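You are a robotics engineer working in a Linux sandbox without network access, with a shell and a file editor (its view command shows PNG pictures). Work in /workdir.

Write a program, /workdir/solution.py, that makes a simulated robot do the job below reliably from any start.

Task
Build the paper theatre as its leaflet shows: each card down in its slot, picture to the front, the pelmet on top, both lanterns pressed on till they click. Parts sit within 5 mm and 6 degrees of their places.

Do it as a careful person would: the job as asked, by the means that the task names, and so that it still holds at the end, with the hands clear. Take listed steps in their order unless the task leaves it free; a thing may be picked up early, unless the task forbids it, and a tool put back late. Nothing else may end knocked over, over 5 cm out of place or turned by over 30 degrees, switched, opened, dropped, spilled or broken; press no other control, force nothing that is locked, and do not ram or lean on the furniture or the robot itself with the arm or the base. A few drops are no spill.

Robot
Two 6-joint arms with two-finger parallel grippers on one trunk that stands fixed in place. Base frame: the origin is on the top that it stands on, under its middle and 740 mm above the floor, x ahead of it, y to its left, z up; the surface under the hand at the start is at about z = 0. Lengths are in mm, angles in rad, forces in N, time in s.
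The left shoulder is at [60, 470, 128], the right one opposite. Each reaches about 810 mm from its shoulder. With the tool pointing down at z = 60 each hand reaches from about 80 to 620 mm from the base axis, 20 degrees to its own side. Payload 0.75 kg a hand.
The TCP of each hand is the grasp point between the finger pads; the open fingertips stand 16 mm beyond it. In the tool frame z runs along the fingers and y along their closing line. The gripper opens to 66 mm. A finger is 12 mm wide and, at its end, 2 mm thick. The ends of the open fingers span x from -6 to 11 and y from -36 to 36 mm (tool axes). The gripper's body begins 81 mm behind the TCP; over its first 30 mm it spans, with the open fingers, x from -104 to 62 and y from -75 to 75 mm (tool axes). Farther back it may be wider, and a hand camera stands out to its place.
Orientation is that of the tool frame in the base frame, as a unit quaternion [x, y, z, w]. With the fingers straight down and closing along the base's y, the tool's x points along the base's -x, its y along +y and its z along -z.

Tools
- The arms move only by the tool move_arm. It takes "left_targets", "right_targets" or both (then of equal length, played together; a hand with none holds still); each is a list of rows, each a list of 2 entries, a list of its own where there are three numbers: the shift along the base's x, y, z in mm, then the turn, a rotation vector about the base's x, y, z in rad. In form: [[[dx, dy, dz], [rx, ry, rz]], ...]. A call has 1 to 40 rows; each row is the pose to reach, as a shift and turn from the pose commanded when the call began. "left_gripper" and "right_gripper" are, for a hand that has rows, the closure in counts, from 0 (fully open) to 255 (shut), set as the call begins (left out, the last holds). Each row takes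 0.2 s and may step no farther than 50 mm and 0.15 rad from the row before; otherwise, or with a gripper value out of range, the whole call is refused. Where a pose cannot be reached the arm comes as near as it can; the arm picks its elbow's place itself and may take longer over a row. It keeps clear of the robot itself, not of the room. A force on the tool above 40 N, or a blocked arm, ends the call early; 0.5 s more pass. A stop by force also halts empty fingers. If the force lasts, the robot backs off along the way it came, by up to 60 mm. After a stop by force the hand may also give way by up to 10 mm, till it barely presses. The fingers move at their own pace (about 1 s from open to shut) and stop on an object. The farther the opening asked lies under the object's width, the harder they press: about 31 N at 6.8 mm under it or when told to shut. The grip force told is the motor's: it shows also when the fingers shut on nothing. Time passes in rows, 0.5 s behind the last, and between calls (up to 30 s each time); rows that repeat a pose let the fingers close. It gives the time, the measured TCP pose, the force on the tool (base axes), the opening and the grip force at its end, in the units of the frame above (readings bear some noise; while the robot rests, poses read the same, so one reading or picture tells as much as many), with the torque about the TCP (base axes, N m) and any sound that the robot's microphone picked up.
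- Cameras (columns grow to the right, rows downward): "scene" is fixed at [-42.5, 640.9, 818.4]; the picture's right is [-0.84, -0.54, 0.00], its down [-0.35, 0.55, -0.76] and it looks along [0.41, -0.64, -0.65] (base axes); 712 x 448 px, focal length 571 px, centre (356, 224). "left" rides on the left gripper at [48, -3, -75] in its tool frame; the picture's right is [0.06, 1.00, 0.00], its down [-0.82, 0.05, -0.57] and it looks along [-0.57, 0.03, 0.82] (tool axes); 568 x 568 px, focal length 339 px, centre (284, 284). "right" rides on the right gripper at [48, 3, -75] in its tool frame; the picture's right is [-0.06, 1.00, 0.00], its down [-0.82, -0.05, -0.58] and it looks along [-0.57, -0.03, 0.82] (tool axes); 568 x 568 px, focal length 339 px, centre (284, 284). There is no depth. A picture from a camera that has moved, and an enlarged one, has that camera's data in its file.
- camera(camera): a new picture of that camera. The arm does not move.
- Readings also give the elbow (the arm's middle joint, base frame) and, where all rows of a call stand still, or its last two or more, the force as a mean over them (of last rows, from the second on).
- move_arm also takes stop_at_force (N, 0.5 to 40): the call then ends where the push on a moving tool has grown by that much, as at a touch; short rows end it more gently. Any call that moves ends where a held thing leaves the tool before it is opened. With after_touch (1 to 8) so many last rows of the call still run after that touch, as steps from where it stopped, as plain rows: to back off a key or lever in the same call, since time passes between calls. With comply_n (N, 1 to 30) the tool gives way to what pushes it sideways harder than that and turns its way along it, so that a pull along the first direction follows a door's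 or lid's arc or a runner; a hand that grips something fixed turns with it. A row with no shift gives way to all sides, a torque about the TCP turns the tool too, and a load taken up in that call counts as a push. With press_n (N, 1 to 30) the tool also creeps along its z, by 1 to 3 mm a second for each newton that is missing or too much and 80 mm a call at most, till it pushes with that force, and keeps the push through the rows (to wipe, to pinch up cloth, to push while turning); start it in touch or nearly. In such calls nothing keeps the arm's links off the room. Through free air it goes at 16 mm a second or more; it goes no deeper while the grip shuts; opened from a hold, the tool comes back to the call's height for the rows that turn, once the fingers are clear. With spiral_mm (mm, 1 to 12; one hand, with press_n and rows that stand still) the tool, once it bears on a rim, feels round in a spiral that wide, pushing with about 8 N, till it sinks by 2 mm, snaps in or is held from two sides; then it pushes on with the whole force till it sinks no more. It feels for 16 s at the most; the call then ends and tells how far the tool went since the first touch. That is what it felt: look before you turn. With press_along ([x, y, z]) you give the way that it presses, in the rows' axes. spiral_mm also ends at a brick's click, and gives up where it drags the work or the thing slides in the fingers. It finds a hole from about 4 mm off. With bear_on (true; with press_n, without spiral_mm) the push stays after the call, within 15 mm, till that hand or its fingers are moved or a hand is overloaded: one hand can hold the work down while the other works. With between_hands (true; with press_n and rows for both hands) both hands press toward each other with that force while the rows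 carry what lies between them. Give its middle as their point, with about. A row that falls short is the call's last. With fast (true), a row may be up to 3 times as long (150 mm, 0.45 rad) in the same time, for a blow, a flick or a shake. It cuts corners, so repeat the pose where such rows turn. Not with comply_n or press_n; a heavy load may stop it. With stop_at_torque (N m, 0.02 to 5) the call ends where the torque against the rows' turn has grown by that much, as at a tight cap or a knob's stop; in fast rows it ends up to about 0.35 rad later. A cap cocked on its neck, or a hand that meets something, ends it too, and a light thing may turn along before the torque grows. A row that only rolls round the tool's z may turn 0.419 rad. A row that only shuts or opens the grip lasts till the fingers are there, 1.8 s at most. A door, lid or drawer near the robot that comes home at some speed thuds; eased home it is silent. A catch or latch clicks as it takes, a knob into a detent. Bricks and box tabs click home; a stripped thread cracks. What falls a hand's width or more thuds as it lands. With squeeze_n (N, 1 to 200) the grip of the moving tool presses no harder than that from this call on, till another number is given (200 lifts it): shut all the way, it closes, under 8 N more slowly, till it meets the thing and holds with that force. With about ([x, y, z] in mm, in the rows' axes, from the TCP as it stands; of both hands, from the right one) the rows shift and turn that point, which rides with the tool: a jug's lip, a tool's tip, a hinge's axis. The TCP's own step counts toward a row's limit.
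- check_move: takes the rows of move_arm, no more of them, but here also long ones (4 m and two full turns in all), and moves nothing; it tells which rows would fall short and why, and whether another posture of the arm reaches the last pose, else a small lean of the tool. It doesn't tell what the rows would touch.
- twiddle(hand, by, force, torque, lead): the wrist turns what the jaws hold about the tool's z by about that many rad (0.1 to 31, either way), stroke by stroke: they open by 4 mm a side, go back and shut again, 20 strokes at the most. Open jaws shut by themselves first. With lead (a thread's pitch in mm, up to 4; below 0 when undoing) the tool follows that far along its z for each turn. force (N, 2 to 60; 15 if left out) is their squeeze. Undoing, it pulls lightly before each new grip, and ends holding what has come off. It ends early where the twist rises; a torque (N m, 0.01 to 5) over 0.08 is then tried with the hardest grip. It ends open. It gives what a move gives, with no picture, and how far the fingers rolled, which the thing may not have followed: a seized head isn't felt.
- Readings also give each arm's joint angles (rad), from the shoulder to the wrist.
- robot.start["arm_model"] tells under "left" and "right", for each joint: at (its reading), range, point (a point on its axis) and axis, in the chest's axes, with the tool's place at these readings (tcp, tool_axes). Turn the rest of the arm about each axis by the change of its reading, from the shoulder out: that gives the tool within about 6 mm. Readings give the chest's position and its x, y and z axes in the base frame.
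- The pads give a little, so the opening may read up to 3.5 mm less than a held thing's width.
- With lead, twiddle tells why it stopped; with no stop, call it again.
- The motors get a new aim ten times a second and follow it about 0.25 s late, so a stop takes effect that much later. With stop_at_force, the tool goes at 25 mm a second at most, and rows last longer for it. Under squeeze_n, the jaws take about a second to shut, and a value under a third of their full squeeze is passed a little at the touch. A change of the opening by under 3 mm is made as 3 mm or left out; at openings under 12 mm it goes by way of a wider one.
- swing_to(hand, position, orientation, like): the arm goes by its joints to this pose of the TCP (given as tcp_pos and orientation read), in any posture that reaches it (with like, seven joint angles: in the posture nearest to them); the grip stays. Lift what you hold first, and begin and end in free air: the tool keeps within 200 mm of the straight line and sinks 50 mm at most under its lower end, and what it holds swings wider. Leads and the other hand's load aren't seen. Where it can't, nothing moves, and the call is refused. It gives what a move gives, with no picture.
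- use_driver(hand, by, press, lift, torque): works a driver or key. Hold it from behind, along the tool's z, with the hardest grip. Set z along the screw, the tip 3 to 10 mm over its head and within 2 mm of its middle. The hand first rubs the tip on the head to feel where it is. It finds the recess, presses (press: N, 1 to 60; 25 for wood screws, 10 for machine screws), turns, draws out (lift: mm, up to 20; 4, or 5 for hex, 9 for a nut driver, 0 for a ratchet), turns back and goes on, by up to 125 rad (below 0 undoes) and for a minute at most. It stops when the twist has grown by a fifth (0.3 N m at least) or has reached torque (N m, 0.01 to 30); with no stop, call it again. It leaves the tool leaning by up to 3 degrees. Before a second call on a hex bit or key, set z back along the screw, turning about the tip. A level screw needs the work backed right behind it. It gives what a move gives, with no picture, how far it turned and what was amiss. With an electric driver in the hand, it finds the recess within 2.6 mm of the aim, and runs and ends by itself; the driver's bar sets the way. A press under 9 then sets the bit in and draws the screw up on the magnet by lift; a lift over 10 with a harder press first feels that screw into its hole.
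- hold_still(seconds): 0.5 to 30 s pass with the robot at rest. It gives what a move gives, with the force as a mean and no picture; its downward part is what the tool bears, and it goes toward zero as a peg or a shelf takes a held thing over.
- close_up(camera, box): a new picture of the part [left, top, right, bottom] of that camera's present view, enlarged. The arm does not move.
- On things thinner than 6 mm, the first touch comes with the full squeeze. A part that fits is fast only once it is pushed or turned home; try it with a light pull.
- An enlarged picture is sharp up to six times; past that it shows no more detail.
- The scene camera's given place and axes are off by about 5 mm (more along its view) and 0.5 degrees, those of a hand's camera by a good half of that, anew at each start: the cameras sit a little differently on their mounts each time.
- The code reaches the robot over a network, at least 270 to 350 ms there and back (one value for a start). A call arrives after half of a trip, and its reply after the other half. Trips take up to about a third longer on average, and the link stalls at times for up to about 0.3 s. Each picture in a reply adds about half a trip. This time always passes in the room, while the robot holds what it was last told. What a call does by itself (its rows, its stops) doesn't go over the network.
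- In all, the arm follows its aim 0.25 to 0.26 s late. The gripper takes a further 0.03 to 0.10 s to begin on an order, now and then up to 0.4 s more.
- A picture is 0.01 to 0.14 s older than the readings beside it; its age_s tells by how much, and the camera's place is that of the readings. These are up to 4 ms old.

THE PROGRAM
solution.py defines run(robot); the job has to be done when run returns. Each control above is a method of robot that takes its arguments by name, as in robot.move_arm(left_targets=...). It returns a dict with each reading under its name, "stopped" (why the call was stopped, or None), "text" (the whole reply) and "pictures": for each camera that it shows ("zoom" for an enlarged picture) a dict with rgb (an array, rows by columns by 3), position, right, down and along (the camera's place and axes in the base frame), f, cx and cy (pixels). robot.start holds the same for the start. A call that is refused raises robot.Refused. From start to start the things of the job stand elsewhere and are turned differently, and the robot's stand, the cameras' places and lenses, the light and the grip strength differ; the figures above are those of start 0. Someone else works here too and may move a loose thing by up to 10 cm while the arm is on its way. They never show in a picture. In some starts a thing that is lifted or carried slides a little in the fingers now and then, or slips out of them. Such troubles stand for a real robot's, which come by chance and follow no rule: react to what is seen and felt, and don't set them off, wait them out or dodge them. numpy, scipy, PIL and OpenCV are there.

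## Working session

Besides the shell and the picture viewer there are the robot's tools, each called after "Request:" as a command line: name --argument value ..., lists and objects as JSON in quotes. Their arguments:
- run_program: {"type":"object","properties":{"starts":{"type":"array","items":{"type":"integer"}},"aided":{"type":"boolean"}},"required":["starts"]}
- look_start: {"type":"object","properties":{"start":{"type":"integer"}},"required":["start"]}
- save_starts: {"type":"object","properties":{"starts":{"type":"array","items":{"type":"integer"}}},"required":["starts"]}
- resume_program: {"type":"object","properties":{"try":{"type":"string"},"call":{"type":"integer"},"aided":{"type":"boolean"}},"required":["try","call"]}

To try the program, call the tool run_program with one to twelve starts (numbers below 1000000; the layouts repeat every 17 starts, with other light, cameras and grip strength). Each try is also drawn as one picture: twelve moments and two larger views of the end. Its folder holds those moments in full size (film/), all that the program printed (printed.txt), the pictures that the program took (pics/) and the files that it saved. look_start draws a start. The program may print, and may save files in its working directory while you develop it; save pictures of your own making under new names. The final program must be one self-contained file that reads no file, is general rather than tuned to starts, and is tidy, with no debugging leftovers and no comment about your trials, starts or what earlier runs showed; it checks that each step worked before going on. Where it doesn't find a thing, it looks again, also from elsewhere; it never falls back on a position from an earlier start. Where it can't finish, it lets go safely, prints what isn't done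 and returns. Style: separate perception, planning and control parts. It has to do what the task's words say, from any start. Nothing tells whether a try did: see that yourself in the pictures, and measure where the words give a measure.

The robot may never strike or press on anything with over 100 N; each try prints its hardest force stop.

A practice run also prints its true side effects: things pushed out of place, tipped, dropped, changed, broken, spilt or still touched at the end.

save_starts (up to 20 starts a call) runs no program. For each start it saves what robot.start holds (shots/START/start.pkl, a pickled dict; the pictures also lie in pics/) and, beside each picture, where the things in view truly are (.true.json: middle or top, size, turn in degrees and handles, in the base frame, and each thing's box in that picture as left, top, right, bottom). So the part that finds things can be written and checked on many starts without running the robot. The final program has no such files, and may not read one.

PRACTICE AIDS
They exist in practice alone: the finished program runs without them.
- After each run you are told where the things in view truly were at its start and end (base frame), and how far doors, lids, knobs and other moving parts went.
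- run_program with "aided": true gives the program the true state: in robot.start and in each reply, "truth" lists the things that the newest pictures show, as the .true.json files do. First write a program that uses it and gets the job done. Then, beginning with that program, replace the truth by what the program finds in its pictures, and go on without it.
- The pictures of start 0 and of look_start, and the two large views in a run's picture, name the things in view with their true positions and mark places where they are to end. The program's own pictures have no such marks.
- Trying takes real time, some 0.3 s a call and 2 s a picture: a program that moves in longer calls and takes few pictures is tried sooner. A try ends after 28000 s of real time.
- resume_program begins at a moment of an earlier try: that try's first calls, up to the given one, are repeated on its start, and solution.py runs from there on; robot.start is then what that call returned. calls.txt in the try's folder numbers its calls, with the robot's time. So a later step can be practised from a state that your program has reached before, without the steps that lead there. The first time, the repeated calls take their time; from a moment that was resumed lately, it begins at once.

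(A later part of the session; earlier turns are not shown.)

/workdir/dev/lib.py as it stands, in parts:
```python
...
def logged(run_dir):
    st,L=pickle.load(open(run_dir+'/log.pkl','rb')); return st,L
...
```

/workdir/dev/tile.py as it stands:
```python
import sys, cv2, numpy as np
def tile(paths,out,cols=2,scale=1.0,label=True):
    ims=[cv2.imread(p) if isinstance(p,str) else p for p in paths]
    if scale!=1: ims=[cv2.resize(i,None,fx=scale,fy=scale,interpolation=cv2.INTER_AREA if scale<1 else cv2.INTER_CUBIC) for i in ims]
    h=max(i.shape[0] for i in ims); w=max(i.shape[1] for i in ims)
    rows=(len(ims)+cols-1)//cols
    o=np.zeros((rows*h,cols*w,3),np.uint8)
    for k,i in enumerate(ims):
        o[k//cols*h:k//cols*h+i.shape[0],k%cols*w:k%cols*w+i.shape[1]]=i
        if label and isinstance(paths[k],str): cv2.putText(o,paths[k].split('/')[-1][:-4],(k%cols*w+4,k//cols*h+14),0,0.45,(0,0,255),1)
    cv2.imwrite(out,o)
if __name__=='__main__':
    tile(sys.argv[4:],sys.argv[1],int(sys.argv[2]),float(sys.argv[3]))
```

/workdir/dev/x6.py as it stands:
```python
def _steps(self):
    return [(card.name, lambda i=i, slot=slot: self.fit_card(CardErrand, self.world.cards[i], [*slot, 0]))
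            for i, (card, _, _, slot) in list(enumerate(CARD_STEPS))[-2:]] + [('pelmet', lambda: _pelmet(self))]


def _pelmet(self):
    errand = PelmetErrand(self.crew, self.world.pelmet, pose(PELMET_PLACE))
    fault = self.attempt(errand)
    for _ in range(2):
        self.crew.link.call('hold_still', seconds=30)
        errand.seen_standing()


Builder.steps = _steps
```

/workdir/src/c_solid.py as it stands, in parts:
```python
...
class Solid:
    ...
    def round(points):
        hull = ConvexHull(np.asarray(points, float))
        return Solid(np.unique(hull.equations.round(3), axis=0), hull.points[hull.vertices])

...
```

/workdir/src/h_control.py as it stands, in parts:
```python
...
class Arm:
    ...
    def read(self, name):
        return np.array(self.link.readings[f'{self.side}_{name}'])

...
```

Request:
run_program --starts '[0,2,3,4,5,6]'

```text
start 0: the program ran to its end; ended at 374 s after 156 calls; force stops 0; side effects: none; picture: runs/028_start0/film.png
truly, at the start (base frame, mm): flower bed card middle [234.0, 128.0, 21.0], turned -90.0 degrees; goose card middle [284.0, 58.0, 37.0], turned -90.0 degrees; owl card middle [284.0, 198.0, 40.0], turned -90.0 degrees; cake card middle [284.0, 128.0, 45.0], turned -90.0 degrees; hills card middle [339.0, 128.0, 37.0], turned -90.0 degrees; night sky card middle [406.0, 128.0, 69.0], turned -90.0 degrees; blossom tree card middle [338.0, -278.0, 57.0], turned -90.0 degrees; blossom tree card middle [341.0, -418.0, 57.0], turned -90.0 degrees; fir tree card middle [338.0, -348.0, 60.0], turned -90.0 degrees; fir tree card middle [403.0, -423.0, 60.0], turned -90.0 degrees; curtain card middle [402.0, -350.0, 71.0], turned -90.0 degrees; curtain card middle [406.0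, -265.0, 71.0], turned -90.0 degrees; red pelmet middle [284.0, -348.0, 25.0], turned -90.0 degrees; yellow lantern middle [250.0, -316.0, 27.0], turned -82.0 degrees; yellow lantern middle [245.0, -402.0, 24.0], turned 172.0 degrees; spacer strip middle [362.0, 450.0, 15.0], turned -90.0 degrees
truly, at the end (base frame, mm): flower bed card middle [234.0, 128.0, 21.0], turned -90.0 degrees; goose card middle [284.0, 58.0, 37.0], turned -90.0 degrees; owl card middle [284.0, 198.0, 40.0], turned -90.0 degrees; cake card middle [284.0, 128.0, 45.0], turned -90.0 degrees; hills card middle [339.0, 128.0, 37.0], turned -90.0 degrees; night sky card middle [406.0, 128.0, 69.0], turned -90.0 degrees; blossom tree card middle [338.0, -278.0, 57.0], turned -90.0 degrees; blossom tree card middle [341.0, -418.0, 57.0], turned -90.0 degrees; fir tree card middle [338.0, -348.0, 60.0], turned -90.0 degrees; fir tree card middle [403.0, -423.0, 60.0], turned -90.0 degrees; curtain card middle [239.0, -34.0, 77.0], turned -89.0 degrees; curtain card middle [240.0, -186.0, 77.0], turned -89.0 degrees; red pelmet middle [240.0, -110.0, 153.0], turned -89.0 degrees; yellow lantern middle [250.0, -316.0, 27.0], turned -82.0 degrees; yellow lantern middle [245.0, -402.0, 24.0], turned 172.0 degrees; theatre stage middle [299.0, -110.0, 15.0], turned -90.0 degrees
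The theatre is built.

start 2: the program ran to its end; ended at 382 s after 159 calls; force stops 0; side effects: none; picture: runs/028_start2/film.png
truly, at the start (base frame, mm): flower bed card middle [234.0, 178.0, 21.0], turned -90.0 degrees; goose card middle [284.0, 108.0, 37.0], turned -90.0 degrees; owl card middle [284.0, 248.0, 40.0], turned -90.0 degrees; cake card middle [284.0, 178.0, 45.0], turned -90.0 degrees; hills card middle [339.0, 178.0, 37.0], turned -90.0 degrees; night sky card middle [406.0, 178.0, 69.0], turned -90.0 degrees; blossom tree card middle [338.0, -228.0, 57.0], turned -90.0 degrees; blossom tree card middle [341.0, -368.0, 57.0], turned -90.0 degrees; fir tree card middle [338.0, -298.0, 60.0], turned -90.0 degrees; fir tree card middle [403.0, -373.0, 60.0], turned -90.0 degrees; curtain card middle [402.0, -300.0, 71.0], turned -90.0 degrees; curtain card middle [406.0, -215.0, 71.0], turned -90.0 degrees; red pelmet middle [284.0, -298.0, 25.0], turned -90.0 degrees; yellow lantern middle [223.0, -253.0, 24.0], turned -69.0 degrees; yellow lantern middle [234.0, -376.0, 27.0], turned -82.0 degrees; theatre stage middle [299.0, -60.0, 15.0], turned -90.0 degrees
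truly, at the end (base frame, mm): flower bed card middle [234.0, 178.0, 21.0], turned -90.0 degrees; goose card middle [284.0, 108.0, 37.0], turned -90.0 degrees; owl card middle [284.0, 248.0, 40.0], turned -90.0 degrees; cake card middle [284.0, 178.0, 45.0], turned -90.0 degrees; hills card middle [339.0, 178.0, 37.0], turned -90.0 degrees; night sky card middle [406.0, 178.0, 69.0], turned -90.0 degrees; blossom tree card middle [338.0, -228.0, 57.0], turned -90.0 degrees; blossom tree card middle [341.0, -368.0, 57.0], turned -90.0 degrees; fir tree card middle [338.0, -298.0, 60.0], turned -90.0 degrees; fir tree card middle [403.0, -373.0, 60.0], turned -90.0 degrees; curtain card middle [239.0, 15.0, 77.0], turned -89.0 degrees; curtain card middle [240.0, -135.0, 77.0], turned -89.0 degrees; red pelmet middle [241.0, -62.0, 153.0], turned -89.0 degrees; yellow lantern middle [223.0, -253.0, 24.0], turned -69.0 degrees; yellow lantern middle [234.0, -376.0, 27.0], turned -82.0 degrees; theatre stage middle [299.0, -60.0, 15.0], turned -90.0 degrees
The theatre is built.

start 3: the program ran to its end; ended at 112 s after 33 calls; force stops 1, the hardest at 40 N; side effects: none; picture: runs/028_start3/film.png
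truly, at the start (base frame, mm): flower bed card middle [184.0, 128.0, 21.0], turned -90.0 degrees; goose card middle [234.0, 58.0, 37.0], turned -90.0 degrees; owl card middle [234.0, 198.0, 40.0], turned -90.0 degrees; cake card middle [234.0, 128.0, 45.0], turned -90.0 degrees; hills card middle [289.0, 128.0, 37.0], turned -90.0 degrees; night sky card middle [356.0, 128.0, 69.0], turned -90.0 degrees; blossom tree card middle [288.0, -278.0, 57.0], turned -90.0 degrees; blossom tree card middle [291.0, -418.0, 57.0], turned -90.0 degrees; fir tree card middle [288.0, -348.0, 60.0], turned -90.0 degrees; fir tree card middle [353.0, -423.0, 60.0], turned -90.0 degrees; curtain card middle [352.0, -350.0, 71.0], turned -90.0 degrees; curtain card middle [356.0, -265.0, 71.0], turned -90.0 degrees; red pelmet middle [234.0, -348.0, 25.0], turned -90.0 degrees; yellow lantern middle [190.0, -290.0, 27.0], turned -98.0 degrees; yellow lantern middle [193.0, -354.0, 27.0], turned -86.0 degrees; theatre stage middle [249.0, -110.0, 15.0], turned -90.0 degrees
truly, at the end (base frame, mm): flower bed card middle [184.0, 128.0, 21.0], turned -90.0 degrees; goose card middle [234.0, 58.0, 37.0], turned -90.0 degrees; owl card middle [234.0, 198.0, 40.0], turned -90.0 degrees; cake card middle [234.0, 128.0, 45.0], turned -90.0 degrees; hills card middle [289.0, 128.0, 37.0], turned -90.0 degrees; night sky card middle [356.0, 128.0, 69.0], turned -90.0 degrees; blossom tree card middle [288.0, -278.0, 57.0], turned -90.0 degrees; blossom tree card middle [291.0, -418.0, 57.0], turned -90.0 degrees; fir tree card middle [288.0, -348.0, 60.0], turned -90.0 degrees; fir tree card middle [353.0, -423.0, 60.0], turned -90.0 degrees; curtain card middle [352.0, -350.0, 71.0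], turned -90.0 degrees; curtain card middle [356.0, -265.0, 71.0], turned -90.0 degrees; red pelmet middle [234.0, -348.0, 25.0], turned -90.0 degrees; yellow lantern middle [190.0, -290.0, 27.0], turned -98.0 degrees; yellow lantern middle [193.0, -354.0, 27.0], turned -86.0 degrees; theatre stage middle [249.0, -110.0, 15.0], turned -90.0 degrees
Stopped: the left arm was stopped in row 5 (left hand): the force on the tool passed its limit at 40 N (the readings are from after the stop); the commanded pose is now the measured one. Not done: left curtain, right curtain, pelmet.

start 4: the program ran to its end; ended at 374 s after 155 calls; force stops 0; side effects: none; picture: runs/028_start4/film.png
truly, at the start (base frame, mm): flower bed card middle [184.0, 78.0, 21.0], turned -90.0 degrees; goose card middle [234.0, 8.0, 37.0], turned -90.0 degrees; owl card middle [234.0, 148.0, 40.0], turned -90.0 degrees; cake card middle [234.0, 78.0, 45.0], turned -90.0 degrees; hills card middle [289.0, 78.0, 37.0], turned -90.0 degrees; night sky card middle [356.0, 78.0, 69.0], turned -90.0 degrees; blossom tree card middle [288.0, -328.0, 57.0], turned -90.0 degrees; blossom tree card middle [291.0, -468.0, 57.0], turned -90.0 degrees; fir tree card middle [288.0, -398.0, 60.0], turned -90.0 degrees; fir tree card middle [353.0, -473.0, 60.0], turned -90.0 degrees; curtain card middle [352.0, -400.0, 71.0], turned -90.0 degrees; curtain card middle [356.0, -315.0, 71.0], turned -90.0 degrees; red pelmet middle [234.0, -398.0, 25.0], turned -90.0 degrees; yellow lantern middle [187.0, -350.0, 27.0], turned -111.0 degrees; yellow lantern middle [188.0, -436.0, 24.0], turned 177.0 degrees; album leaflet middle [563.0, 500.0, 133.0], turned -90.0 degrees
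truly, at the end (base frame, mm): flower bed card middle [184.0, 78.0, 21.0], turned -90.0 degrees; goose card middle [234.0, 8.0, 37.0], turned -90.0 degrees; owl card middle [234.0, 148.0, 40.0], turned -90.0 degrees; cake card middle [234.0, 78.0, 45.0], turned -90.0 degrees; hills card middle [289.0, 78.0, 37.0], turned -90.0 degrees; night sky card middle [356.0, 78.0, 69.0], turned -90.0 degrees; blossom tree card middle [288.0, -328.0, 57.0], turned -90.0 degrees; blossom tree card middle [291.0, -468.0, 57.0], turned -90.0 degrees; fir tree card middle [292.0, -397.0, 60.0], turned -90.0 degrees; fir tree card middle [353.0, -473.0, 60.0], turned -90.0 degrees; curtain card middle [188.0, -84.0, 77.0], turned -89.0 degrees; curtain card middle [190.0, -235.0, 77.0], turned -89.0 degrees; red pelmet middle [189.0, -160.0, 153.0], turned -89.0 degrees; yellow lantern middle [187.0, -350.0, 27.0], turned -111.0 degrees; yellow lantern middle [188.0, -436.0, 24.0], turned 177.0 degrees; theatre stage middle [249.0, -160.0, 15.0], turned -90.0 degrees
The theatre is built.

start 5: the program ran to its end; ended at 432 s after 194 calls; force stops 0; side effects: none; picture: runs/028_start5/film.png
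truly, at the start (base frame, mm): flower bed card middle [184.0, 178.0, 21.0], turned -90.0 degrees; goose card middle [234.0, 108.0, 37.0], turned -90.0 degrees; cake card middle [234.0, 178.0, 45.0], turned -90.0 degrees; hills card middle [289.0, 178.0, 37.0], turned -90.0 degrees; night sky card middle [356.0, 178.0, 69.0], turned -90.0 degrees; blossom tree card middle [288.0, -228.0, 57.0], turned -90.0 degrees; blossom tree card middle [291.0, -368.0, 57.0], turned -90.0 degrees; fir tree card middle [288.0, -298.0, 60.0], turned -90.0 degrees; fir tree card middle [353.0, -373.0, 60.0], turned -90.0 degrees; curtain card middle [352.0, -300.0, 71.0], turned -90.0 degrees; curtain card middle [356.0, -215.0, 71.0], turned -90.0 degrees; red pelmet middle [234.0, -298.0, 25.0], turned -90.0 degrees; yellow lantern middle [190.0, -292.0, 27.0], turned -97.0 degrees; yellow lantern middle [194.0, -351.0, 27.0], turned -102.0 degrees; theatre stage middle [249.0, -60.0, 15.0], turned -90.0 degrees; theatre leaflet middle [533.0, -123.0, 133.0], turned -98.0 degrees
truly, at the end (base frame, mm): flower bed card middle [184.0, 178.0, 21.0], turned -90.0 degrees; goose card middle [234.0, 108.0, 37.0], turned -90.0 degrees; owl card middle [234.0, 248.0, 40.0], turned -90.0 degrees; cake card middle [234.0, 178.0, 45.0], turned -90.0 degrees; hills card middle [289.0, 178.0, 37.0], turned -90.0 degrees; night sky card middle [356.0, 178.0, 69.0], turned -90.0 degrees; blossom tree card middle [288.0, -228.0, 57.0], turned -90.0 degrees; blossom tree card middle [291.0, -368.0, 57.0], turned -90.0 degrees; fir tree card middle [292.0, -297.0, 60.0], turned -90.0 degrees; fir tree card middle [353.0, -373.0, 60.0], turned -90.0 degrees; curtain card middle [189.0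, 16.0, 77.0], turned -90.0 degrees; curtain card middle [191.0, -134.0, 77.0], turned -89.0 degrees; red pelmet middle [191.0, -61.0, 153.0], turned -89.0 degrees; yellow lantern middle [190.0, -292.0, 27.0], turned -97.0 degrees; yellow lantern middle [194.0, -351.0, 27.0], turned -102.0 degrees; theatre stage middle [249.0, -60.0, 15.0], turned -90.0 degrees
The theatre is built.

start 6: the program ran to its end; ended at 389 s after 158 calls; force stops 0; side effects: none; picture: runs/028_start6/film.png
truly, at the start (base frame, mm): flower bed card middle [234.0, 78.0, 21.0], turned -90.0 degrees; goose card middle [284.0, 8.0, 37.0], turned -90.0 degrees; owl card middle [284.0, 148.0, 40.0], turned -90.0 degrees; cake card middle [284.0, 78.0, 45.0], turned -90.0 degrees; hills card middle [339.0, 78.0, 37.0], turned -90.0 degrees; night sky card middle [406.0, 78.0, 69.0], turned -90.0 degrees; blossom tree card middle [338.0, -328.0, 57.0], turned -90.0 degrees; blossom tree card middle [341.0, -468.0, 57.0], turned -90.0 degrees; fir tree card middle [338.0, -398.0, 60.0], turned -90.0 degrees; fir tree card middle [403.0, -473.0, 60.0], turned -90.0 degrees; curtain card middle [402.0, -400.0, 71.0], turned -90.0 degrees; curtain card middle [406.0, -315.0, 71.0], turned -90.0 degrees; red pelmet middle [284.0, -398.0, 25.0], turned -90.0 degrees; yellow lantern middle [236.0, -361.0, 27.0], turned -95.0 degrees; yellow lantern middle [241.0, -460.0, 27.0], turned -109.0 degrees; spacer strip middle [362.0, 450.0, 15.0], turned -90.0 degrees
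truly, at the end (base frame, mm): flower bed card middle [234.0, 78.0, 21.0], turned -90.0 degrees; goose card middle [284.0, 8.0, 37.0], turned -90.0 degrees; owl card middle [284.0, 148.0, 40.0], turned -90.0 degrees; cake card middle [284.0, 78.0, 45.0], turned -90.0 degrees; hills card middle [339.0, 78.0, 37.0], turned -90.0 degrees; night sky card middle [406.0, 78.0, 69.0], turned -90.0 degrees; blossom tree card middle [338.0, -328.0, 57.0], turned -90.0 degrees; blossom tree card middle [341.0, -468.0, 57.0], turned -90.0 degrees; fir tree card middle [338.0, -398.0, 60.0], turned -90.0 degrees; fir tree card middle [403.0, -473.0, 60.0], turned -90.0 degrees; curtain card middle [239.0, -84.0, 77.0], turned -89.0 degrees; curtain card middle [240.0, -235.0, 77.0], turned -89.0 degrees; red pelmet middle [241.0, -160.0, 153.0], turned -89.0 degrees; yellow lantern middle [236.0, -361.0, 27.0], turned -95.0 degrees; yellow lantern middle [241.0, -460.0, 27.0], turned -109.0 degrees; theatre stage middle [299.0, -160.0, 15.0], turned -90.0 degrees
The theatre is built.
```

```bash
cd /workdir; cat runs/028_start3/notes.txt | cut -c1-200; tail -8 runs/028_start3/calls.txt | cut -c1-200; for s in 0 5; do echo == $s; grep -vE "lower|trim" runs/028_start$s/notes.txt | cut -c1-130; done
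```

```text
[18] calibrate right [ 240.56 -107.19   22.  ] [2.17 3.   1.91 2.96 2.64 2.75 3.62]
[33] GIVE UP ft = self.calibrate(left, stage)
  File "solution.py", line 1477, in calibrate
    self.crew.travel(arm, goal)
    ~~~~~~~~~~~~~~~~^^^^^^^^^^^
  File "solution.py", line 1437, in travel
    arm.drive(path, rest=rest, **arm.closure(opening))
    ~~~~~~~~~^^^^^^^^^^^^^^^^^^^^^^^^^^^^^^^^^^^^^^^^^
  File "solution.py", line 1310, in drive
    raise Trouble(f'the {self.side} arm was {reply["stopped"]}')
<run_path>.Trouble: the left arm was stopped in row 5 (left hand): the force on the tool passed its limit at 40 N (the readings are from after the stop); the commanded pose is now the measured one

26 90.3 s camera
27 97.3 s move_arm
28 97.7 s camera
29 103.9 s move_arm
30 104.2 s camera
31 108.9 s move_arm
32 109.3 s camera
33 111.8 s move_arm
== 0
[18] calibrate right [ 300.09 -113.17   22.  ] [5.44 4.13 2.91 2.15 2.55 3.33 4.58]
[34] calibrate left [ 301.   -111.11   22.  ] [ 9.28  5.06  4.95  7.08  6.32 10.29  4.74]
[36] rack 0 [320.41 124.78  15.97] 0.87
[38] rack 1 [ 317.39 -351.43   15.78] 0.77
[38] plan left curtain right tilt 0.00 136.00
[55] gripped 2.20 [ 0.97  0.41  2.33 -0.57  1.39 -0.37]
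[58]   plane [-0.6  -0.17 -0.23] 0.64 184
[59]   stage [-1.33  0.09  0.23 -0.01  0.03 -0.06] 1.00 409
[61]   stage [1.41 0.05 0.53 0.04 0.02 0.04] 0.99 136
[62]   held [ 0.12 -0.33 -0.91 -0.4  -0.05 -0.1 ] 0.99
[71]   held [-0.03  0.23  0.62  0.03 -0.02 -0.09] 0.99
[71]   home [ 0.55  0.08  0.61  0.31 -0.04 -0.23]
[74] placed left curtain [ 0.29  0.43 -0.16 -0.37  0.16 -0.3 ] 0.99
[74]   home [ 0.29  0.43 -0.16 -0.37  0.16 -0.3 ]
[74] plan right curtain right tilt 0.00 178.00
[88] gripped 2.20 [-0.51 -0.65  2.81 -0.13 -0.23 -0.28]
[91]   plane [-0.54 -0.31 -0.17] 0.61 214
[92]   stage [ 1.17 -0.14  1.24 -0.18 -0.07  0.08] 0.99 313
[94]   stage [ 0.05 -0.15  0.82 -0.05 -0.01  0.06] 0.99 172
[95]   held [-0.3   0.01 -0.01 -0.29  0.12  0.14] 0.91
[102]   held [-0.05  0.78  0.65  0.04  0.05  0.09] 0.92
[102]   home [ 0.32  0.31  1.73 -0.01 -0.13 -0.15]
[105] placed right curtain [ 0.32  0.02  0.18 -0.17 -0.05 -0.17] 0.93
[105]   home [ 0.32  0.02  0.18 -0.17 -0.05 -0.17]
[105] plan pelmet right tilt 0.00 178.00
[120] gripped 10.20 [-0.24  0.04  0.12  0.08 -0.61 -0.4 ]
[123]   stage [-0.27  0.2   1.09 -0.2   0.01  0.01] 0.99 331
[125]   held [-0.83  1.53 -0.11 -0.13 -2.46 -0.42] 0.99
[126]   stage [-0.04 -0.01  1.19 -0.2   0.01 -0.  ] 0.99 331
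[127]   curtain [-0.55  1.46 -1.1   1.12  0.81 -0.01] 0.94
[127]   curtain [-0.35  0.88 -1.43  0.96  0.3   0.16] 0.97
[127]   tops [1.2 0.3]
[129]   held [ 0.19 -0.07 -0.15  0.07  0.05  0.04] 0.99
[130] AT [0.13 0.55 5.29] [ 0.15 -0.09 -0.15]
[134]   held [-0.    0.17 -0.07  0.06  0.2   0.24] 1.00
[134]   ends [-5.92 -5.63] [-0.81  0.68 -5.78]
[137]   twist [  0.55   1.06 -12.08] [ 0.08 -0.02  0.8 ] [ 1.8  3.2 10.4]
[138]   twist [  0.56   1.15 -11.99] [ 0.24 -0.01  1.44] [1.3 2.1 8.6]
[139]   twist [  0.48   1.05 -11.99] [ 0.24 -0.01  1.85] [ 4.1  9.  13. ]
[140]   held [ 0.19 -0.12  0.32 -0.2   0.2   0.08] 0.99
[140]   ends [-11.6  -11.74] [  0.63   0.89 -11.67]
[144]   stage [ 0.6   0.37  1.04 -0.16 -0.05  0.1 ] 1.00 327
[145]   curtain [-0.73  1.37 -1.02  1.98  0.91  0.32] 0.94
[145]   curtain [-0.36  0.65 -1.36  0.86  1.61  0.8 ] 0.95
[145]   tops [1.26 3.04]
[146] placed pelmet [ 0.84  0.47  0.71 -0.05  0.58  1.26] 1.00
[146]   home [ 0.84  0.47  0.71 -0.05  0.58  1.26]
[149]   stage [-0.46 -0.35  1.07 -0.18 -0.02 -0.09] 1.00 327
[150]   curtain [-0.7   1.36 -1.    1.92  0.9   0.32] 0.94
[150]   curtain [-0.4   0.61 -1.3   1.    1.75  0.81] 0.95
[150]   tops [1.29 3.3 ]
[151] placed pelmet [ 0.92  0.49  0.72 -0.08  0.59  1.26] 1.00
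[151]   home [ 0.92  0.49  0.72 -0.08  0.59  1.26]
[154]   stage [ 0.16 -0.14  1.08 -0.19 -0.02  0.02] 1.00 328
[155]   curtain [-0.69  1.37 -0.99  1.91  0.89  0.32] 0.93
[155]   curtain [-0.48  0.58 -1.28  1.04  1.93  0.44] 0.85
[155]   tops [1.28 3.63]
[156] placed pelmet [ 0.91  0.5   0.76 -0.07  0.58  1.25] 1.00
[156]   home [ 0.91  0.5   0.76 -0.07  0.58  1.25]
== 5
[18] calibrate right [247.63 -64.81  22.  ] [4.32 2.18 6.13 3.16 1.54 3.26 2.75]
[35] calibrate left [242.48 -62.19  22.  ] [6.88 5.15 6.58 5.99 5.17 3.69 6.27]
[37] rack 0 [271.12 172.8   16.63] 0.87
[39] rack 1 [ 263.96 -302.86   15.73] 0.80
[39] plan left curtain right tilt 8.00 136.00
[53] gripped 2.20 [ 0.21 -1.49  0.52  0.09 -0.69 -0.49]
[56]   plane [-0.43 -0.23 -0.92] 0.70 208
[57]   stage [-0.36  0.11  0.55 -0.18  0.03 -0.14] 0.98 386
[59]   stage [ 0.26 -0.33  0.57  0.04 -0.    0.15] 0.97 103
[60]   held [-0.32  0.14 -0.75 -0.2   0.09  0.03] 0.99
[67]   held [-0.21  0.06  0.97 -0.3   0.11  0.09] 0.98
[67]   home [ 0.26  0.17  1.22  0.12 -0.15  0.14]
[70] placed left curtain [-0.58  0.75  0.28  0.82  0.67  0.56] 0.94
[70]   home [-0.58  0.75  0.28  0.82  0.67  0.56]
[70] plan right curtain right tilt 0.00 178.00
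[83] gripped 2.20 [-0.25 -0.21  3.02  0.18 -0.6  -0.28]
[86]   plane [-0.43 -0.29 -0.83] 0.70 220
[87]   stage [-0.11 -0.26  0.85 -0.18  0.03  0.07] 1.00 230
[89]   stage [ 0.41  0.09  0.61 -0.05 -0.02  0.03] 0.97 193
[90]   held [-0.1   0.16 -0.25 -0.11  0.1   0.15] 0.90
[98]   held [-0.23 -0.35  0.45 -0.09  0.1   0.06] 0.97
[98]   home [ 0.39 -0.27  1.12  0.02  0.11  0.09]
[101] placed right curtain [-0.12  0.85 -0.35 -0.2  -0.47  0.17] 0.98
[101]   home [-0.12  0.85 -0.35 -0.2  -0.47  0.17]
[101] plan pelmet right tilt 0.00 178.00
[117] gripped 10.30 [-0.17 -0.37  0.53  0.42 -0.89 -0.64]
[120]   stage [ 0.69  1.16  0.56 -0.02 -0.02  0.09] 0.97 339
[122]   held [-0.57  3.33 -6.98 -0.18 -0.31 -0.28] 1.00
[123]   stage [-0.07  0.11  0.42 -0.02 -0.01 -0.01] 0.99 338
[124]   curtain [-0.48  0.75 -0.66  1.52  0.86  0.46] 0.95
[124]   curtain [-0.36  1.02 -1.63  0.87 -0.15  0.64] 0.98
[124]   tops [ 1.46 -0.7 ]
[133]   swept [-3.51 -0.94  0.76]
[135]   stage [-0.18 -0.66  0.65 -0.15 -0.    0.01] 1.00 329
[136]   curtain [-0.34  0.36 -0.64  0.31  0.31  0.41] 0.88
[136]   curtain [-0.15  1.3  -1.66  0.85  2.1   0.66] 0.97
[136]   tops [0.37 4.31]
[145]   swept [-2.51 -0.45  1.08]
[147]   stage [-0.18 -0.18  0.59 -0.11  0.    0.01] 1.00 323
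[148]   curtain [ 0.17 -0.05  0.32 -0.29  1.11  0.23] 0.96
[148]   curtain [-0.13  1.27 -1.63  0.78  2.57  0.63] 0.94
[148]   tops [2.56 5.32]
[158]   swept [-1.93 -0.55  3.08]
[160]   stage [ 0.13  0.6   0.35 -0.07  0.02 -0.01] 0.99 323
[161]   curtain [ 0.15 -0.01  0.28 -0.26  1.13  0.24] 0.97
[161]   curtain [-0.19  1.29 -1.66  0.95  2.72  0.64] 0.94
[161]   tops [2.59 5.6 ]
[163]   held [-0.44 -0.28  0.36 -0.03  0.09  0.13] 0.99
[164] AT [ 0.31 -0.03  6.3 ] [0.15 0.01 0.14]
[168]   held [ 0.11 -0.37  0.29 -0.12 -0.08  0.  ] 0.99
[168]   ends [-4.83 -3.97] [ 0.39 -0.49 -4.4 ]
[175]   twist [ -1.31   2.27 -10.45] [ 0.49 -0.66  1.71] [ 4.9 11.7 20. ]
[176]   twist [ -1.42   2.27 -10.48] [ 0.64 -0.64  2.27] [-0.9 -7.7  8.3]
[177]   twist [ -1.25   2.21 -10.46] [ 0.55 -0.71  3.  ] [ -4.4 -14.3   4.1]
[178]   held [ 0.   -0.13  0.38 -0.67 -0.07 -0.92] 0.99
[178]   ends [-10.28  -9.89] [ -1.22   1.93 -10.08]
[182]   stage [ 0.07 -0.4   0.74 -0.15  0.    0.01] 1.00 330
[183]   curtain [-0.3   0.99 -0.62  1.48  1.02  0.16] 0.89
[183]   curtain [-0.21  1.07 -1.52  0.79  1.99  0.78] 0.97
[183]   tops [1.92 4.  ]
[184] placed pelmet [ 1.63  0.51  1.14 -0.08  0.62  0.98] 1.00
[184]   home [ 1.63  0.51  1.14 -0.08  0.62  0.98]
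[187]   stage [-0.01  0.18  0.66 -0.13  0.01  0.01] 1.00 330
[188]   curtain [-0.31  0.96 -0.61  1.48  1.04  0.12] 0.89
[188]   curtain [-0.25  1.07 -1.53  0.9   2.05  0.75] 0.93
[188]   tops [1.96 4.08]
[189] placed pelmet [ 1.62  0.53  1.17 -0.07  0.61  0.98] 1.00
[189]   home [ 1.62  0.53  1.17 -0.07  0.61  0.98]
[192]   stage [-0.37 -0.38  0.64 -0.12 -0.04 -0.14] 1.00 330
[193]   curtain [-0.23  0.88 -0.53  1.3   0.92  0.16] 0.88
[193]   curtain [-0.28  1.03 -1.54  0.8   2.02  0.81] 0.95
[193]   tops [1.78 3.99]
[194] placed pelmet [ 1.6   0.57  1.19 -0.06  0.63  0.97] 1.00
[194]   home [ 1.6   0.57  1.19 -0.06  0.63  0.97]
```

View /workdir/runs/028_start3/film.png

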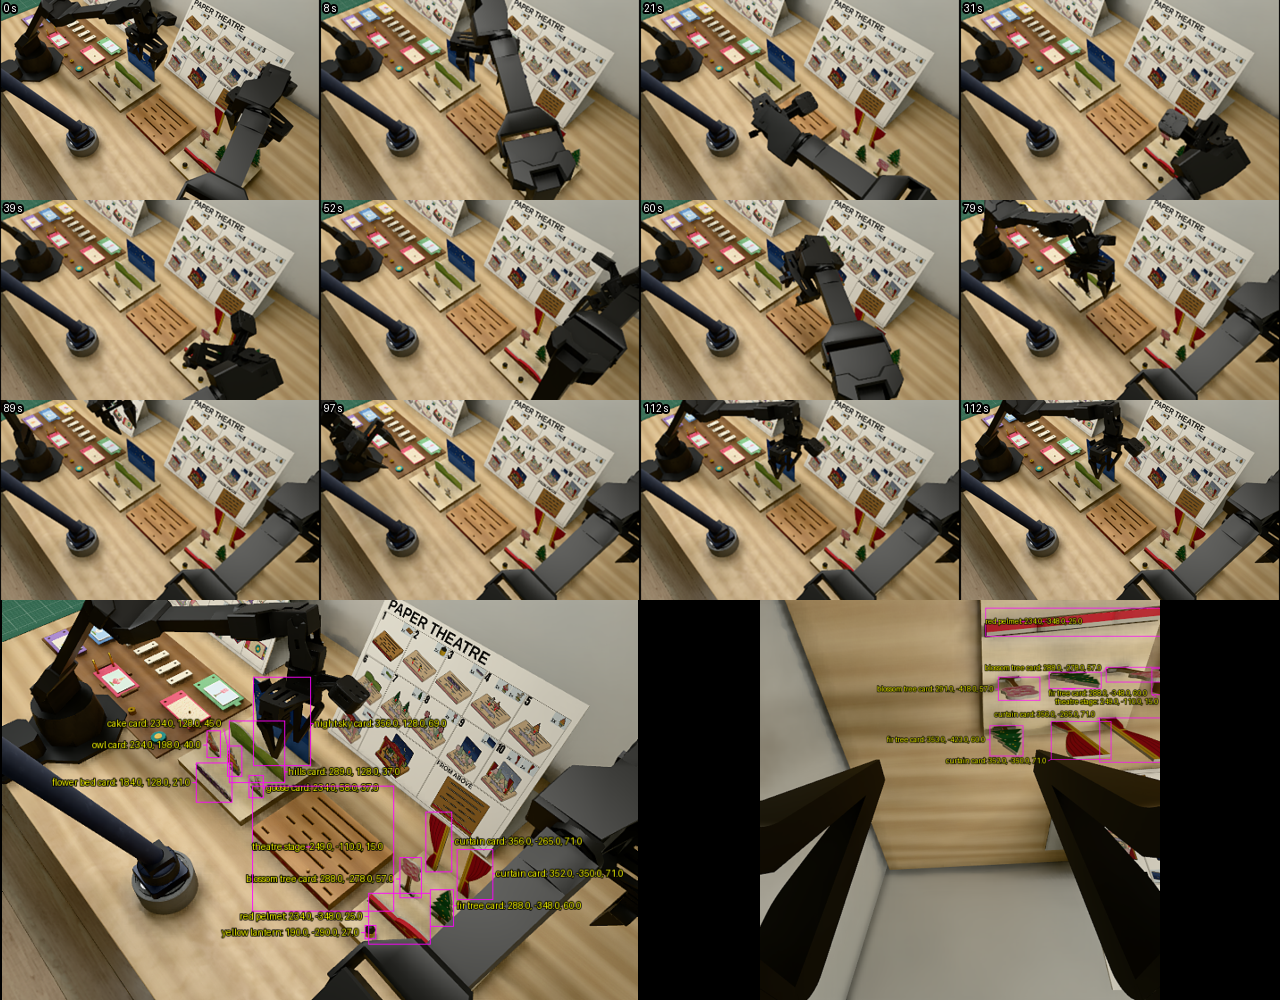

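```bash
cd /workdir && cat > /tmp/a.py <<'E'
exec(open('/workdir/dev/lib.py').read())
st,L=logged('runs/028_start3')
for i in range(19,34):
    n,a,r=L[i-1]
    if n=='move_arm' and 'left_targets' in a: print(i,len(a['left_targets']),np.array(r['left_tcp_pos']),np.array(r['left_joint angles']),np.array(r['left_contact_force']),np.array(r['left_elbow']))
print(L[32][2]['text'][:900]); print(np.array(L[32][1]['left_targets']).reshape(-1,6)[:10])
E
python3 /tmp/a.py
```

```text
19 27 [254.1  71.1 202.8] [ 1.    0.1   0.    1.57  0.27  1.2  -0.78] [-7.2 12.5 -3.8] [108.1 394.1 420.1]
22 28 [182.7 -78.4 221. ] [1.3  0.65 0.   0.64 0.14 1.63 1.57] [ -8.5  32.4 -13.7] [120.9 249.  330. ]
24 40 [334.5 170.4 224.8] [ 0.58 -0.11  0.    1.85  0.62  1.06 -2.18] [14.8 -8.   4. ] [ 82.  456.  432.9]
25 1 [334.3 170.5 224.7] [ 0.58 -0.11  0.    1.85  0.62  1.06 -2.18] [14.2 -7.7  3.3] [ 82.  456.  432.9]
27 28 [110.8 156.4 228.5] [ 1.76 -0.4   0.    2.11 -0.64  1.13  0.19] [ -0.6 -12.6   2.6] [ 70.9 530.1 428. ]
29 24 [256.2 -45.3 223.1] [ 1.28  0.73  0.    0.48 -0.21  1.8  -1.41] [ 2.4 -5.7  6.3] [130.1 236.  312.1]
31 16 [286.9  -0.4 194.4] [ 0.97  0.75  0.    0.59  0.42  1.9  -0.27] [ 21.2 -31.5  10.2] [198.9 265.1 307.1]
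33 15 [269.2  -7.4 191.3] [ 1.02  0.73  0.    0.62  0.37  1.88 -0.13] [-17.7  28.9 -11.9] [187.  261.  311.9]
clock: 111.8
left_tcp_pos: [269.2, -7.4, 191.3]
left_orientation: [0.579, 0.795, -0.143, -0.116]
left_contact_force: [-17.7, 28.9, -11.9]
left_moment: [-0.21, -0.19, 0.16]
left_gripper_width: 65.9
left_gripper_force: 0.1
left_joint angles: [1.025, 0.731, 0.0, 0.62, 0.374, 1.881, -0.134]
left_elbow: [187.0, 261.0, 311.9]
right_tcp_pos: [282.0, -485.2, 290.9]
right_orientation: [0.006, 1.0, -0.015, 0.018]
right_contact_force: [-0.1, 0.6, 0.1]
right_moment: [-0.01, 0.06, -0.03]
right_gripper_width: 65.9
right_gripper_force: 0.0
right_joint angles: [-0.044, -0.452, 0.0, 1.799, -0.028, 1.758, -0.037]
right_elbow: [-16.8, -466.9, 423.8]
left joints allow a turn about the tool's z of: [2.793, -3.142]
chest position: [-0.1, 0.1, 127.9]
chest axes: [[1.0, 0.0, 0.0], [0.0, 1.0, 0.0], [0.0, 0.0, 1.0]]
stops so far: 1, the hardest at 40 N
stopped in row 5 (left hand): the force on the tool passed it
[[   1.1    -3.05  -19.74    0.04    0.05   -0.  ]
 [   1.16   -3.03  -17.66    0.04    0.05   -0.  ]
 [ -14.52   -7.29   -5.19    0.06   -0.01    0.07]
 [ -29.05  -12.81   -5.88    0.09   -0.05    0.13]
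 [ -43.42  -17.25   -6.23    0.12   -0.1     0.2 ]
 [ -57.6   -20.71   -6.19    0.13   -0.15    0.26]
 [ -71.56  -23.29   -5.73    0.14   -0.2     0.33]
 [ -85.31  -25.08   -4.81    0.14   -0.25    0.39]
 [ -98.88  -26.2    -3.41    0.13   -0.3     0.44]
 [-112.31  -26.72   -1.54    0.11   -0.35    0.5 ]]
```

```bash
cd /workdir && cat > /tmp/a.py <<'E'
exec(open('/workdir/dev/lib.py').read())
R=[]
for d in sorted(glob.glob('runs/02[3-8]_*')):
    st,L=logged(d); rows=[]
    for n,a,r in L:
        for h in ('left','right'):
            if n=='move_arm' and h+'_targets' in a: rows.append((r[h+'_joint angles'][3],np.linalg.norm(r[h+'_contact_force']),h=='left',r[h+'_joint angles'][5]))
    R+=rows; rows=np.array(rows); print(d,'min elbow',rows[:,0].min(),'max F',rows[:,1].max().round(1),'at',rows[rows[:,1].argmax(),[0,2,3]])
R=np.array(R)
for lo in np.arange(.4,1.6,.1):
    m=(R[:,0]>=lo)&(R[:,0]<lo+.1)
    if m.any(): print(round(lo,1),m.sum(),np.percentile(R[m,1],[50,90,100]))
E
python3 /tmp/a.py
```

```text
runs/023_start1 min elbow 0.555 max F 36.7 at [1.72 0.   0.99]
runs/023_start14 min elbow 0.569 max F 36.6 at [1.74 0.   0.92]
runs/023_start15 min elbow 0.611 max F 37.1 at [1.74 0.   0.97]
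runs/023_start4 min elbow 1.206 max F 16.7 at [1.21 0.   2.02]
runs/024_start14 min elbow 0.578 max F 27.8 at [0.58 1.   1.76]
runs/024_start15 min elbow 0.613 max F 31.6 at [0.61 1.   1.8 ]
runs/024_start2 min elbow 0.691 max F 33.0 at [0.69 1.   1.84]
runs/024_start4 min elbow 0.6 max F 29.9 at [0.6  1.   1.69]
runs/024_start5 min elbow 0.6 max F 30.6 at [0.88 0.   1.66]
runs/024_start6 min elbow 0.614 max F 38.2 at [1.88 0.   0.99]
runs/025_start4 min elbow 0.6 max F 29.9 at [0.6  1.   1.69]
runs/026_start4 min elbow 0.6 max F 29.9 at [0.6  1.   1.69]
runs/027_start0 min elbow 0.639 max F 34.2 at [0.64 1.   1.5 ]
runs/027_start2 min elbow 0.691 max F 32.5 at [0.69 1.   1.84]
runs/027_start3 min elbow 0.487 max F 39.9 at [1.63 0.   1.45]
runs/027_start4 min elbow 0.593 max F 32.1 at [2.2  0.   1.19]
runs/027_start5 min elbow 0.478 max F 32.9 at [0.79 0.   1.78]
runs/027_start6 min elbow 0.6 max F 33.3 at [0.6  1.   1.66]
runs/028_start0 min elbow 0.916 max F 27.7 at [0.92 0.   1.79]
runs/028_start2 min elbow 0.682 max F 31.6 at [0.87 1.   1.61]
runs/028_start3 min elbow 0.485 max F 39.3 at [0.59 1.   1.9 ]
runs/028_start4 min elbow 0.585 max F 27.0 at [0.81 1.   1.38]
runs/028_start5 min elbow 0.588 max F 31.0 at [0.85 0.   1.66]
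runs/028_start6 min elbow 0.62 max F 34.2 at [0.62 1.   1.65]
0.4 3 [27.91 33.45 34.84]
0.5 9 [31.36 37.23 39.32]
0.6 24 [29.97 34.81 36.19]
0.7 13 [29.77 33.32 34.45]
0.8 28 [27.77 31.8  33.03]
0.9 29 [25.97 28.31 31.64]
1.0 85 [20.78 26.85 29.09]
1.1 153 [11.38 24.73 27.9 ]
1.2 248 [11.96 23.23 27.89]
1.3 288 [11.33 21.66 26.93]
1.4 266 [11.86 20.73 29.15]
1.5 476 [ 9.96 18.89 26.75]
1.6 612 [10.26 17.97 39.89]
```

```bash
cd /workdir && grep -H calibrate runs/02[78]*/notes.txt | cut -c6-130; for s in 2 4 6; do echo == $s; grep -E "plan |stroke|tops|AT|ends|twist|placed|swept|FAULT|stage" runs/028_start$s/notes.txt | cut -c1-110 | head -30; done
```

```text
027_start0/notes.txt:[18] calibrate right [ 299.19 -113.59   22.  ] [1.53 2.58 2.25 1.44 4.16 2.45 2.32]
027_start0/notes.txt:[34] calibrate left [ 301.08 -112.79   22.  ] [4.55 4.62 3.72 5.24 5.46 4.7  4.12]
027_start2/notes.txt:[17] calibrate right [286.91 -57.46  22.  ] [3.61 2.63 2.91 2.13 3.62 2.7  2.67]
027_start2/notes.txt:[33] calibrate left [296.22 -60.7   22.  ] [4.01 5.02 5.44 1.66 4.17 5.56 5.94]
027_start3/notes.txt:[18] calibrate right [ 241.47 -107.63   22.  ] [2.32 3.53 0.7  2.84 1.74 1.65 4.4 ]
027_start3/notes.txt:[34] calibrate left [ 279.74 -102.45   22.  ] [3.73 4.18 4.97 5.36 3.87 4.25 4.46]
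027_start4/notes.txt:[17] calibrate right [ 257.93 -153.8    22.  ] [2.29 8.29 3.72 5.12 3.92 2.35 2.26]
027_start4/notes.txt:[31] calibrate left [ 259.22 -158.2    22.  ] [4.05 5.68 6.5  4.86 4.26 4.14 6.67]
027_start5/notes.txt:[18] calibrate right [246.4  -65.13  22.  ] [2.1  2.59 4.69 3.26 1.68 2.82 3.47]
027_start5/notes.txt:[35] calibrate left [241.78 -63.34  22.  ] [3.09 4.33 5.78 5.64 5.04 1.82 3.12]
027_start6/notes.txt:[17] calibrate right [ 299.82 -163.75   22.  ] [1.31 2.19 1.4  1.69 1.36 1.6  1.52]
027_start6/notes.txt:[32] calibrate left [ 298.67 -163.61   22.  ] [5.51 4.23 3.97 4.03 2.73 3.51 3.14]
028_start0/notes.txt:[18] calibrate right [ 300.09 -113.17   22.  ] [5.44 4.13 2.91 2.15 2.55 3.33 4.58]
028_start0/notes.txt:[34] calibrate left [ 301.   -111.11   22.  ] [ 9.28  5.06  4.95  7.08  6.32 10.29  4.74]
028_start2/notes.txt:[17] calibrate right [286.07 -57.93  22.  ] [1.21 3.3  4.31 2.46 3.34 2.71 2.95]
028_start2/notes.txt:[33] calibrate left [296.83 -59.34  22.  ] [2.81 6.59 7.34 2.5  2.17 6.   7.95]
028_start3/notes.txt:[18] calibrate right [ 240.56 -107.19   22.  ] [2.17 3.   1.91 2.96 2.64 2.75 3.62]
028_start3/notes.txt:[33] GIVE UP ft = self.calibrate(left, stage)
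028_start3/notes.txt:  File "solution.py", line 1477, in calibrate
028_start4/notes.txt:[17] calibrate right [ 257.08 -154.64   22.  ] [4.55 6.55 4.26 4.6  5.61 3.64 3.38]
028_start4/notes.txt:[31] calibrate left [ 258.68 -158.05   22.  ] [3.02 6.   5.73 4.   3.72 3.8  5.45]
028_start5/notes.txt:[18] calibrate right [247.63 -64.81  22.  ] [4.32 2.18 6.13 3.16 1.54 3.26 2.75]
028_start5/notes.txt:[35] calibrate left [242.48 -62.19  22.  ] [6.88 5.15 6.58 5.99 5.17 3.69 6.27]
028_start6/notes.txt:[17] calibrate right [ 298.46 -163.84   22.  ] [3.21 4.33 2.86 2.8  3.21 3.44 3.36]
028_start6/notes.txt:[32] calibrate left [ 298.12 -163.17   22.  ] [7.97 6.38 6.19 5.46 4.2  4.43 1.34]
== 2
[37] plan left curtain right tilt 8.00 136.00
[57]   stage [-0.27  0.06  0.07 -0.06 -0.03 -0.13] 0.97 409
[59]   stage [ 0.06 -0.27  0.54  0.04  0.01  0.04] 1.00 92
[70] placed left curtain [-0.41 -0.42  0.3   0.23 -0.01 -0.17] 0.97
[70] plan right curtain right tilt 0.00 178.00
[90]   stage [ 0.15 -0.26  0.52 -0.08  0.03  0.13] 1.00 201
[92]   stage [-0.22  0.53  0.72 -0.06  0.01  0.02] 0.98 177
[103] placed right curtain [-0.85  1.95  0.17  0.58  0.45  0.01] 0.96
[103] plan pelmet right tilt 0.00 178.00
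[122]   stage [ 0.85 -0.13  0.83 -0.15 -0.08  0.03] 0.99 337
[125]   stage [-0.13  0.24  0.75 -0.13 -0.07  0.  ] 0.99 337
[126]   tops [-0.12  0.45]
[131] AT [ 0.27 -0.45  5.16] [ 0.17 -0.21  0.04]
[135]   ends [-5.39 -5.98] [-0.46 -0.48 -5.69]
[140]   twist [  0.92  -0.92 -11.1 ] [ 0.67 -0.04  1.12] [ 4.3 11.7  3.3]
[141]   twist [  0.92  -1.11 -11.  ] [ 0.68 -0.03  1.44] [3.5 9.2 1.9]
[142]   twist [  0.37  -1.35 -10.98] [0.61 0.07 2.09] [4.2 9.6 0.4]
[143]   ends [-10.   -10.35] [ -0.01  -1.43 -10.18]
[147]   stage [-0.44  0.2   0.43 -0.07 -0.04 -0.01] 1.00 330
[148]   tops [1.85 3.67]
[149] placed pelmet [ 1.29 -0.3   1.19 -0.07  0.76  0.98] 1.00
[152]   stage [-0.35 -0.2   0.65 -0.1  -0.05 -0.06] 0.99 329
[153]   tops [1.84 3.53]
[154] placed pelmet [ 1.31 -0.3   1.19 -0.1   0.76  0.97] 1.00
[157]   stage [ 0.02  0.16  0.35 -0.07 -0.05  0.01] 1.00 329
[158]   tops [1.98 3.53]
[159] placed pelmet [ 1.32 -0.27  1.33 -0.1   0.78  0.96] 0.99
== 4
[35] plan left curtain right tilt 0.00 136.00
[53]   stage [ 0.06  0.5  -0.21 -0.05  0.11 -0.06] 0.96 404
[55]   stage [-0.2  -0.68  0.54  0.03  0.01  0.13] 0.98 131
[67] placed left curtain [-0.31  0.88  0.34  0.83  0.46  0.15] 0.97
[67] plan right curtain right tilt 0.00 178.00
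[86]   stage [-0.58  0.82 -0.4   0.14  0.19  0.05] 0.98 183
[88]   stage [ 0.23 -1.35  0.75 -0.09 -0.01  0.14] 1.00 164
[100] placed right curtain [ 0.09  0.96  0.83 -0.11  0.1   0.45] 0.93
[100] plan pelmet right tilt 0.00 178.00
[118]   stage [0.79 0.11 0.49 0.05 0.13 0.07] 0.99 248
[121]   stage [-0.5  -0.16  0.03  0.05  0.24  0.04] 0.99 247
[122]   tops [0.4 0.2]
[125] AT [ 0.21 -0.74  6.34] [ 0.08  0.08 -0.06]
[130]   ends [-3.15 -3.93] [-0.37 -1.31 -3.54]
[136]   twist [  0.14   0.78 -11.42] [ 1.14 -0.62  0.12] [ 4.2  6.9 10.2]
[137]   twist [ -0.24   0.99 -11.42] [ 1.15 -0.65  0.85] [ 4.4  8.5 12. ]
[138]   twist [ -0.27   1.09 -11.42] [ 1.17 -0.7   2.06] [ 2.5  6.8 11.2]
[139]   ends [-11.54 -11.44] [ -0.4    1.05 -11.49]
[143]   stage [-0.19 -0.47  0.04  0.02  0.19 -0.09] 1.00 249
[144]   tops [0.16 2.25]
[145] placed pelmet [-0.09  0.28  0.76 -0.08  0.25  1.28] 1.00
[148]   stage [-0.34 -0.11 -0.04  0.03  0.25 -0.05] 0.99 251
[149]   tops [0.04 2.14]
[150] placed pelmet [-0.15  0.37  0.69 -0.08  0.2   1.27] 0.99
[153]   stage [0.46 0.32 0.15 0.05 0.17 0.04] 0.99 254
[154]   tops [-0.07  2.07]
[155] placed pelmet [-0.18  0.21  0.56 -0.05  0.16  1.28] 1.00
== 6
[36] plan left curtain right tilt 0.00 136.00
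[57]   stage [-0.32 -0.61  1.6  -0.09 -0.06  0.11] 0.99 396
[59]   stage [ 0.07  0.61  0.47  0.03  0.04 -0.2 ] 1.00 136
[71] placed left curtain [-0.22 -0.61  0.63  0.42 -0.06  0.13] 0.98
[71] plan right curtain right tilt 0.00 178.00
[89]   stage [ 0.32  1.04  1.13 -0.06  0.05  0.02] 0.99 188
[91]   stage [-0.49 -0.39  0.59 -0.04  0.02 -0.03] 1.00 179
[103] placed right curtain [ 0.25 -0.6   0.35 -0.58 -0.14  0.05] 0.93
[103] plan pelmet right tilt 0.00 178.00
[121]   stage [ 0.57 -0.21  1.11  0.03 -0.04  0.03] 0.99 332
[124]   stage [-0.02 -0.01  1.26  0.   -0.05 -0.02] 1.00 330
[125]   tops [0.37 0.47]
[131] AT [ 0.42 -0.72  4.51] [ 0.29 -0.2   0.08]
[135]   ends [-4.16 -3.46] [ 0.4  -0.93 -3.81]
[139]   twist [  0.06   0.49 -11.14] [0.05 0.34 0.79] [2.3 2.  9.8]
[140]   twist [ -0.22   0.59 -11.14] [0.05 0.35 1.28] [2.6 1.  7.3]
[141]   twist [ -0.3    0.58 -11.14] [0.06 0.36 2.08] [0.7 0.9 7.8]
[142]   ends [-11.04 -10.6 ] [ -0.34   1.01 -10.82]
[146]   stage [-0.13  0.18  1.4   0.01 -0.07  0.02] 0.99 327
[147]   tops [1.49 3.51]
[148] placed pelmet [ 1.02  0.51  0.8  -0.04  1.12  1.29] 1.00
[151]   stage [ 0.1  -0.41  1.54 -0.03 -0.08  0.01] 0.99 327
[152]   tops [1.44 3.39]
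[153] placed pelmet [ 0.99  0.57  0.77 -0.07  1.08  1.28] 1.00
[156]   stage [ 0.05  0.48  1.07  0.08 -0.03  0.04] 0.99 327
[157]   tops [1.35 3.39]
[158] placed pelmet [ 1.    0.45  0.74 -0.04  1.09  1.29] 1.00
```

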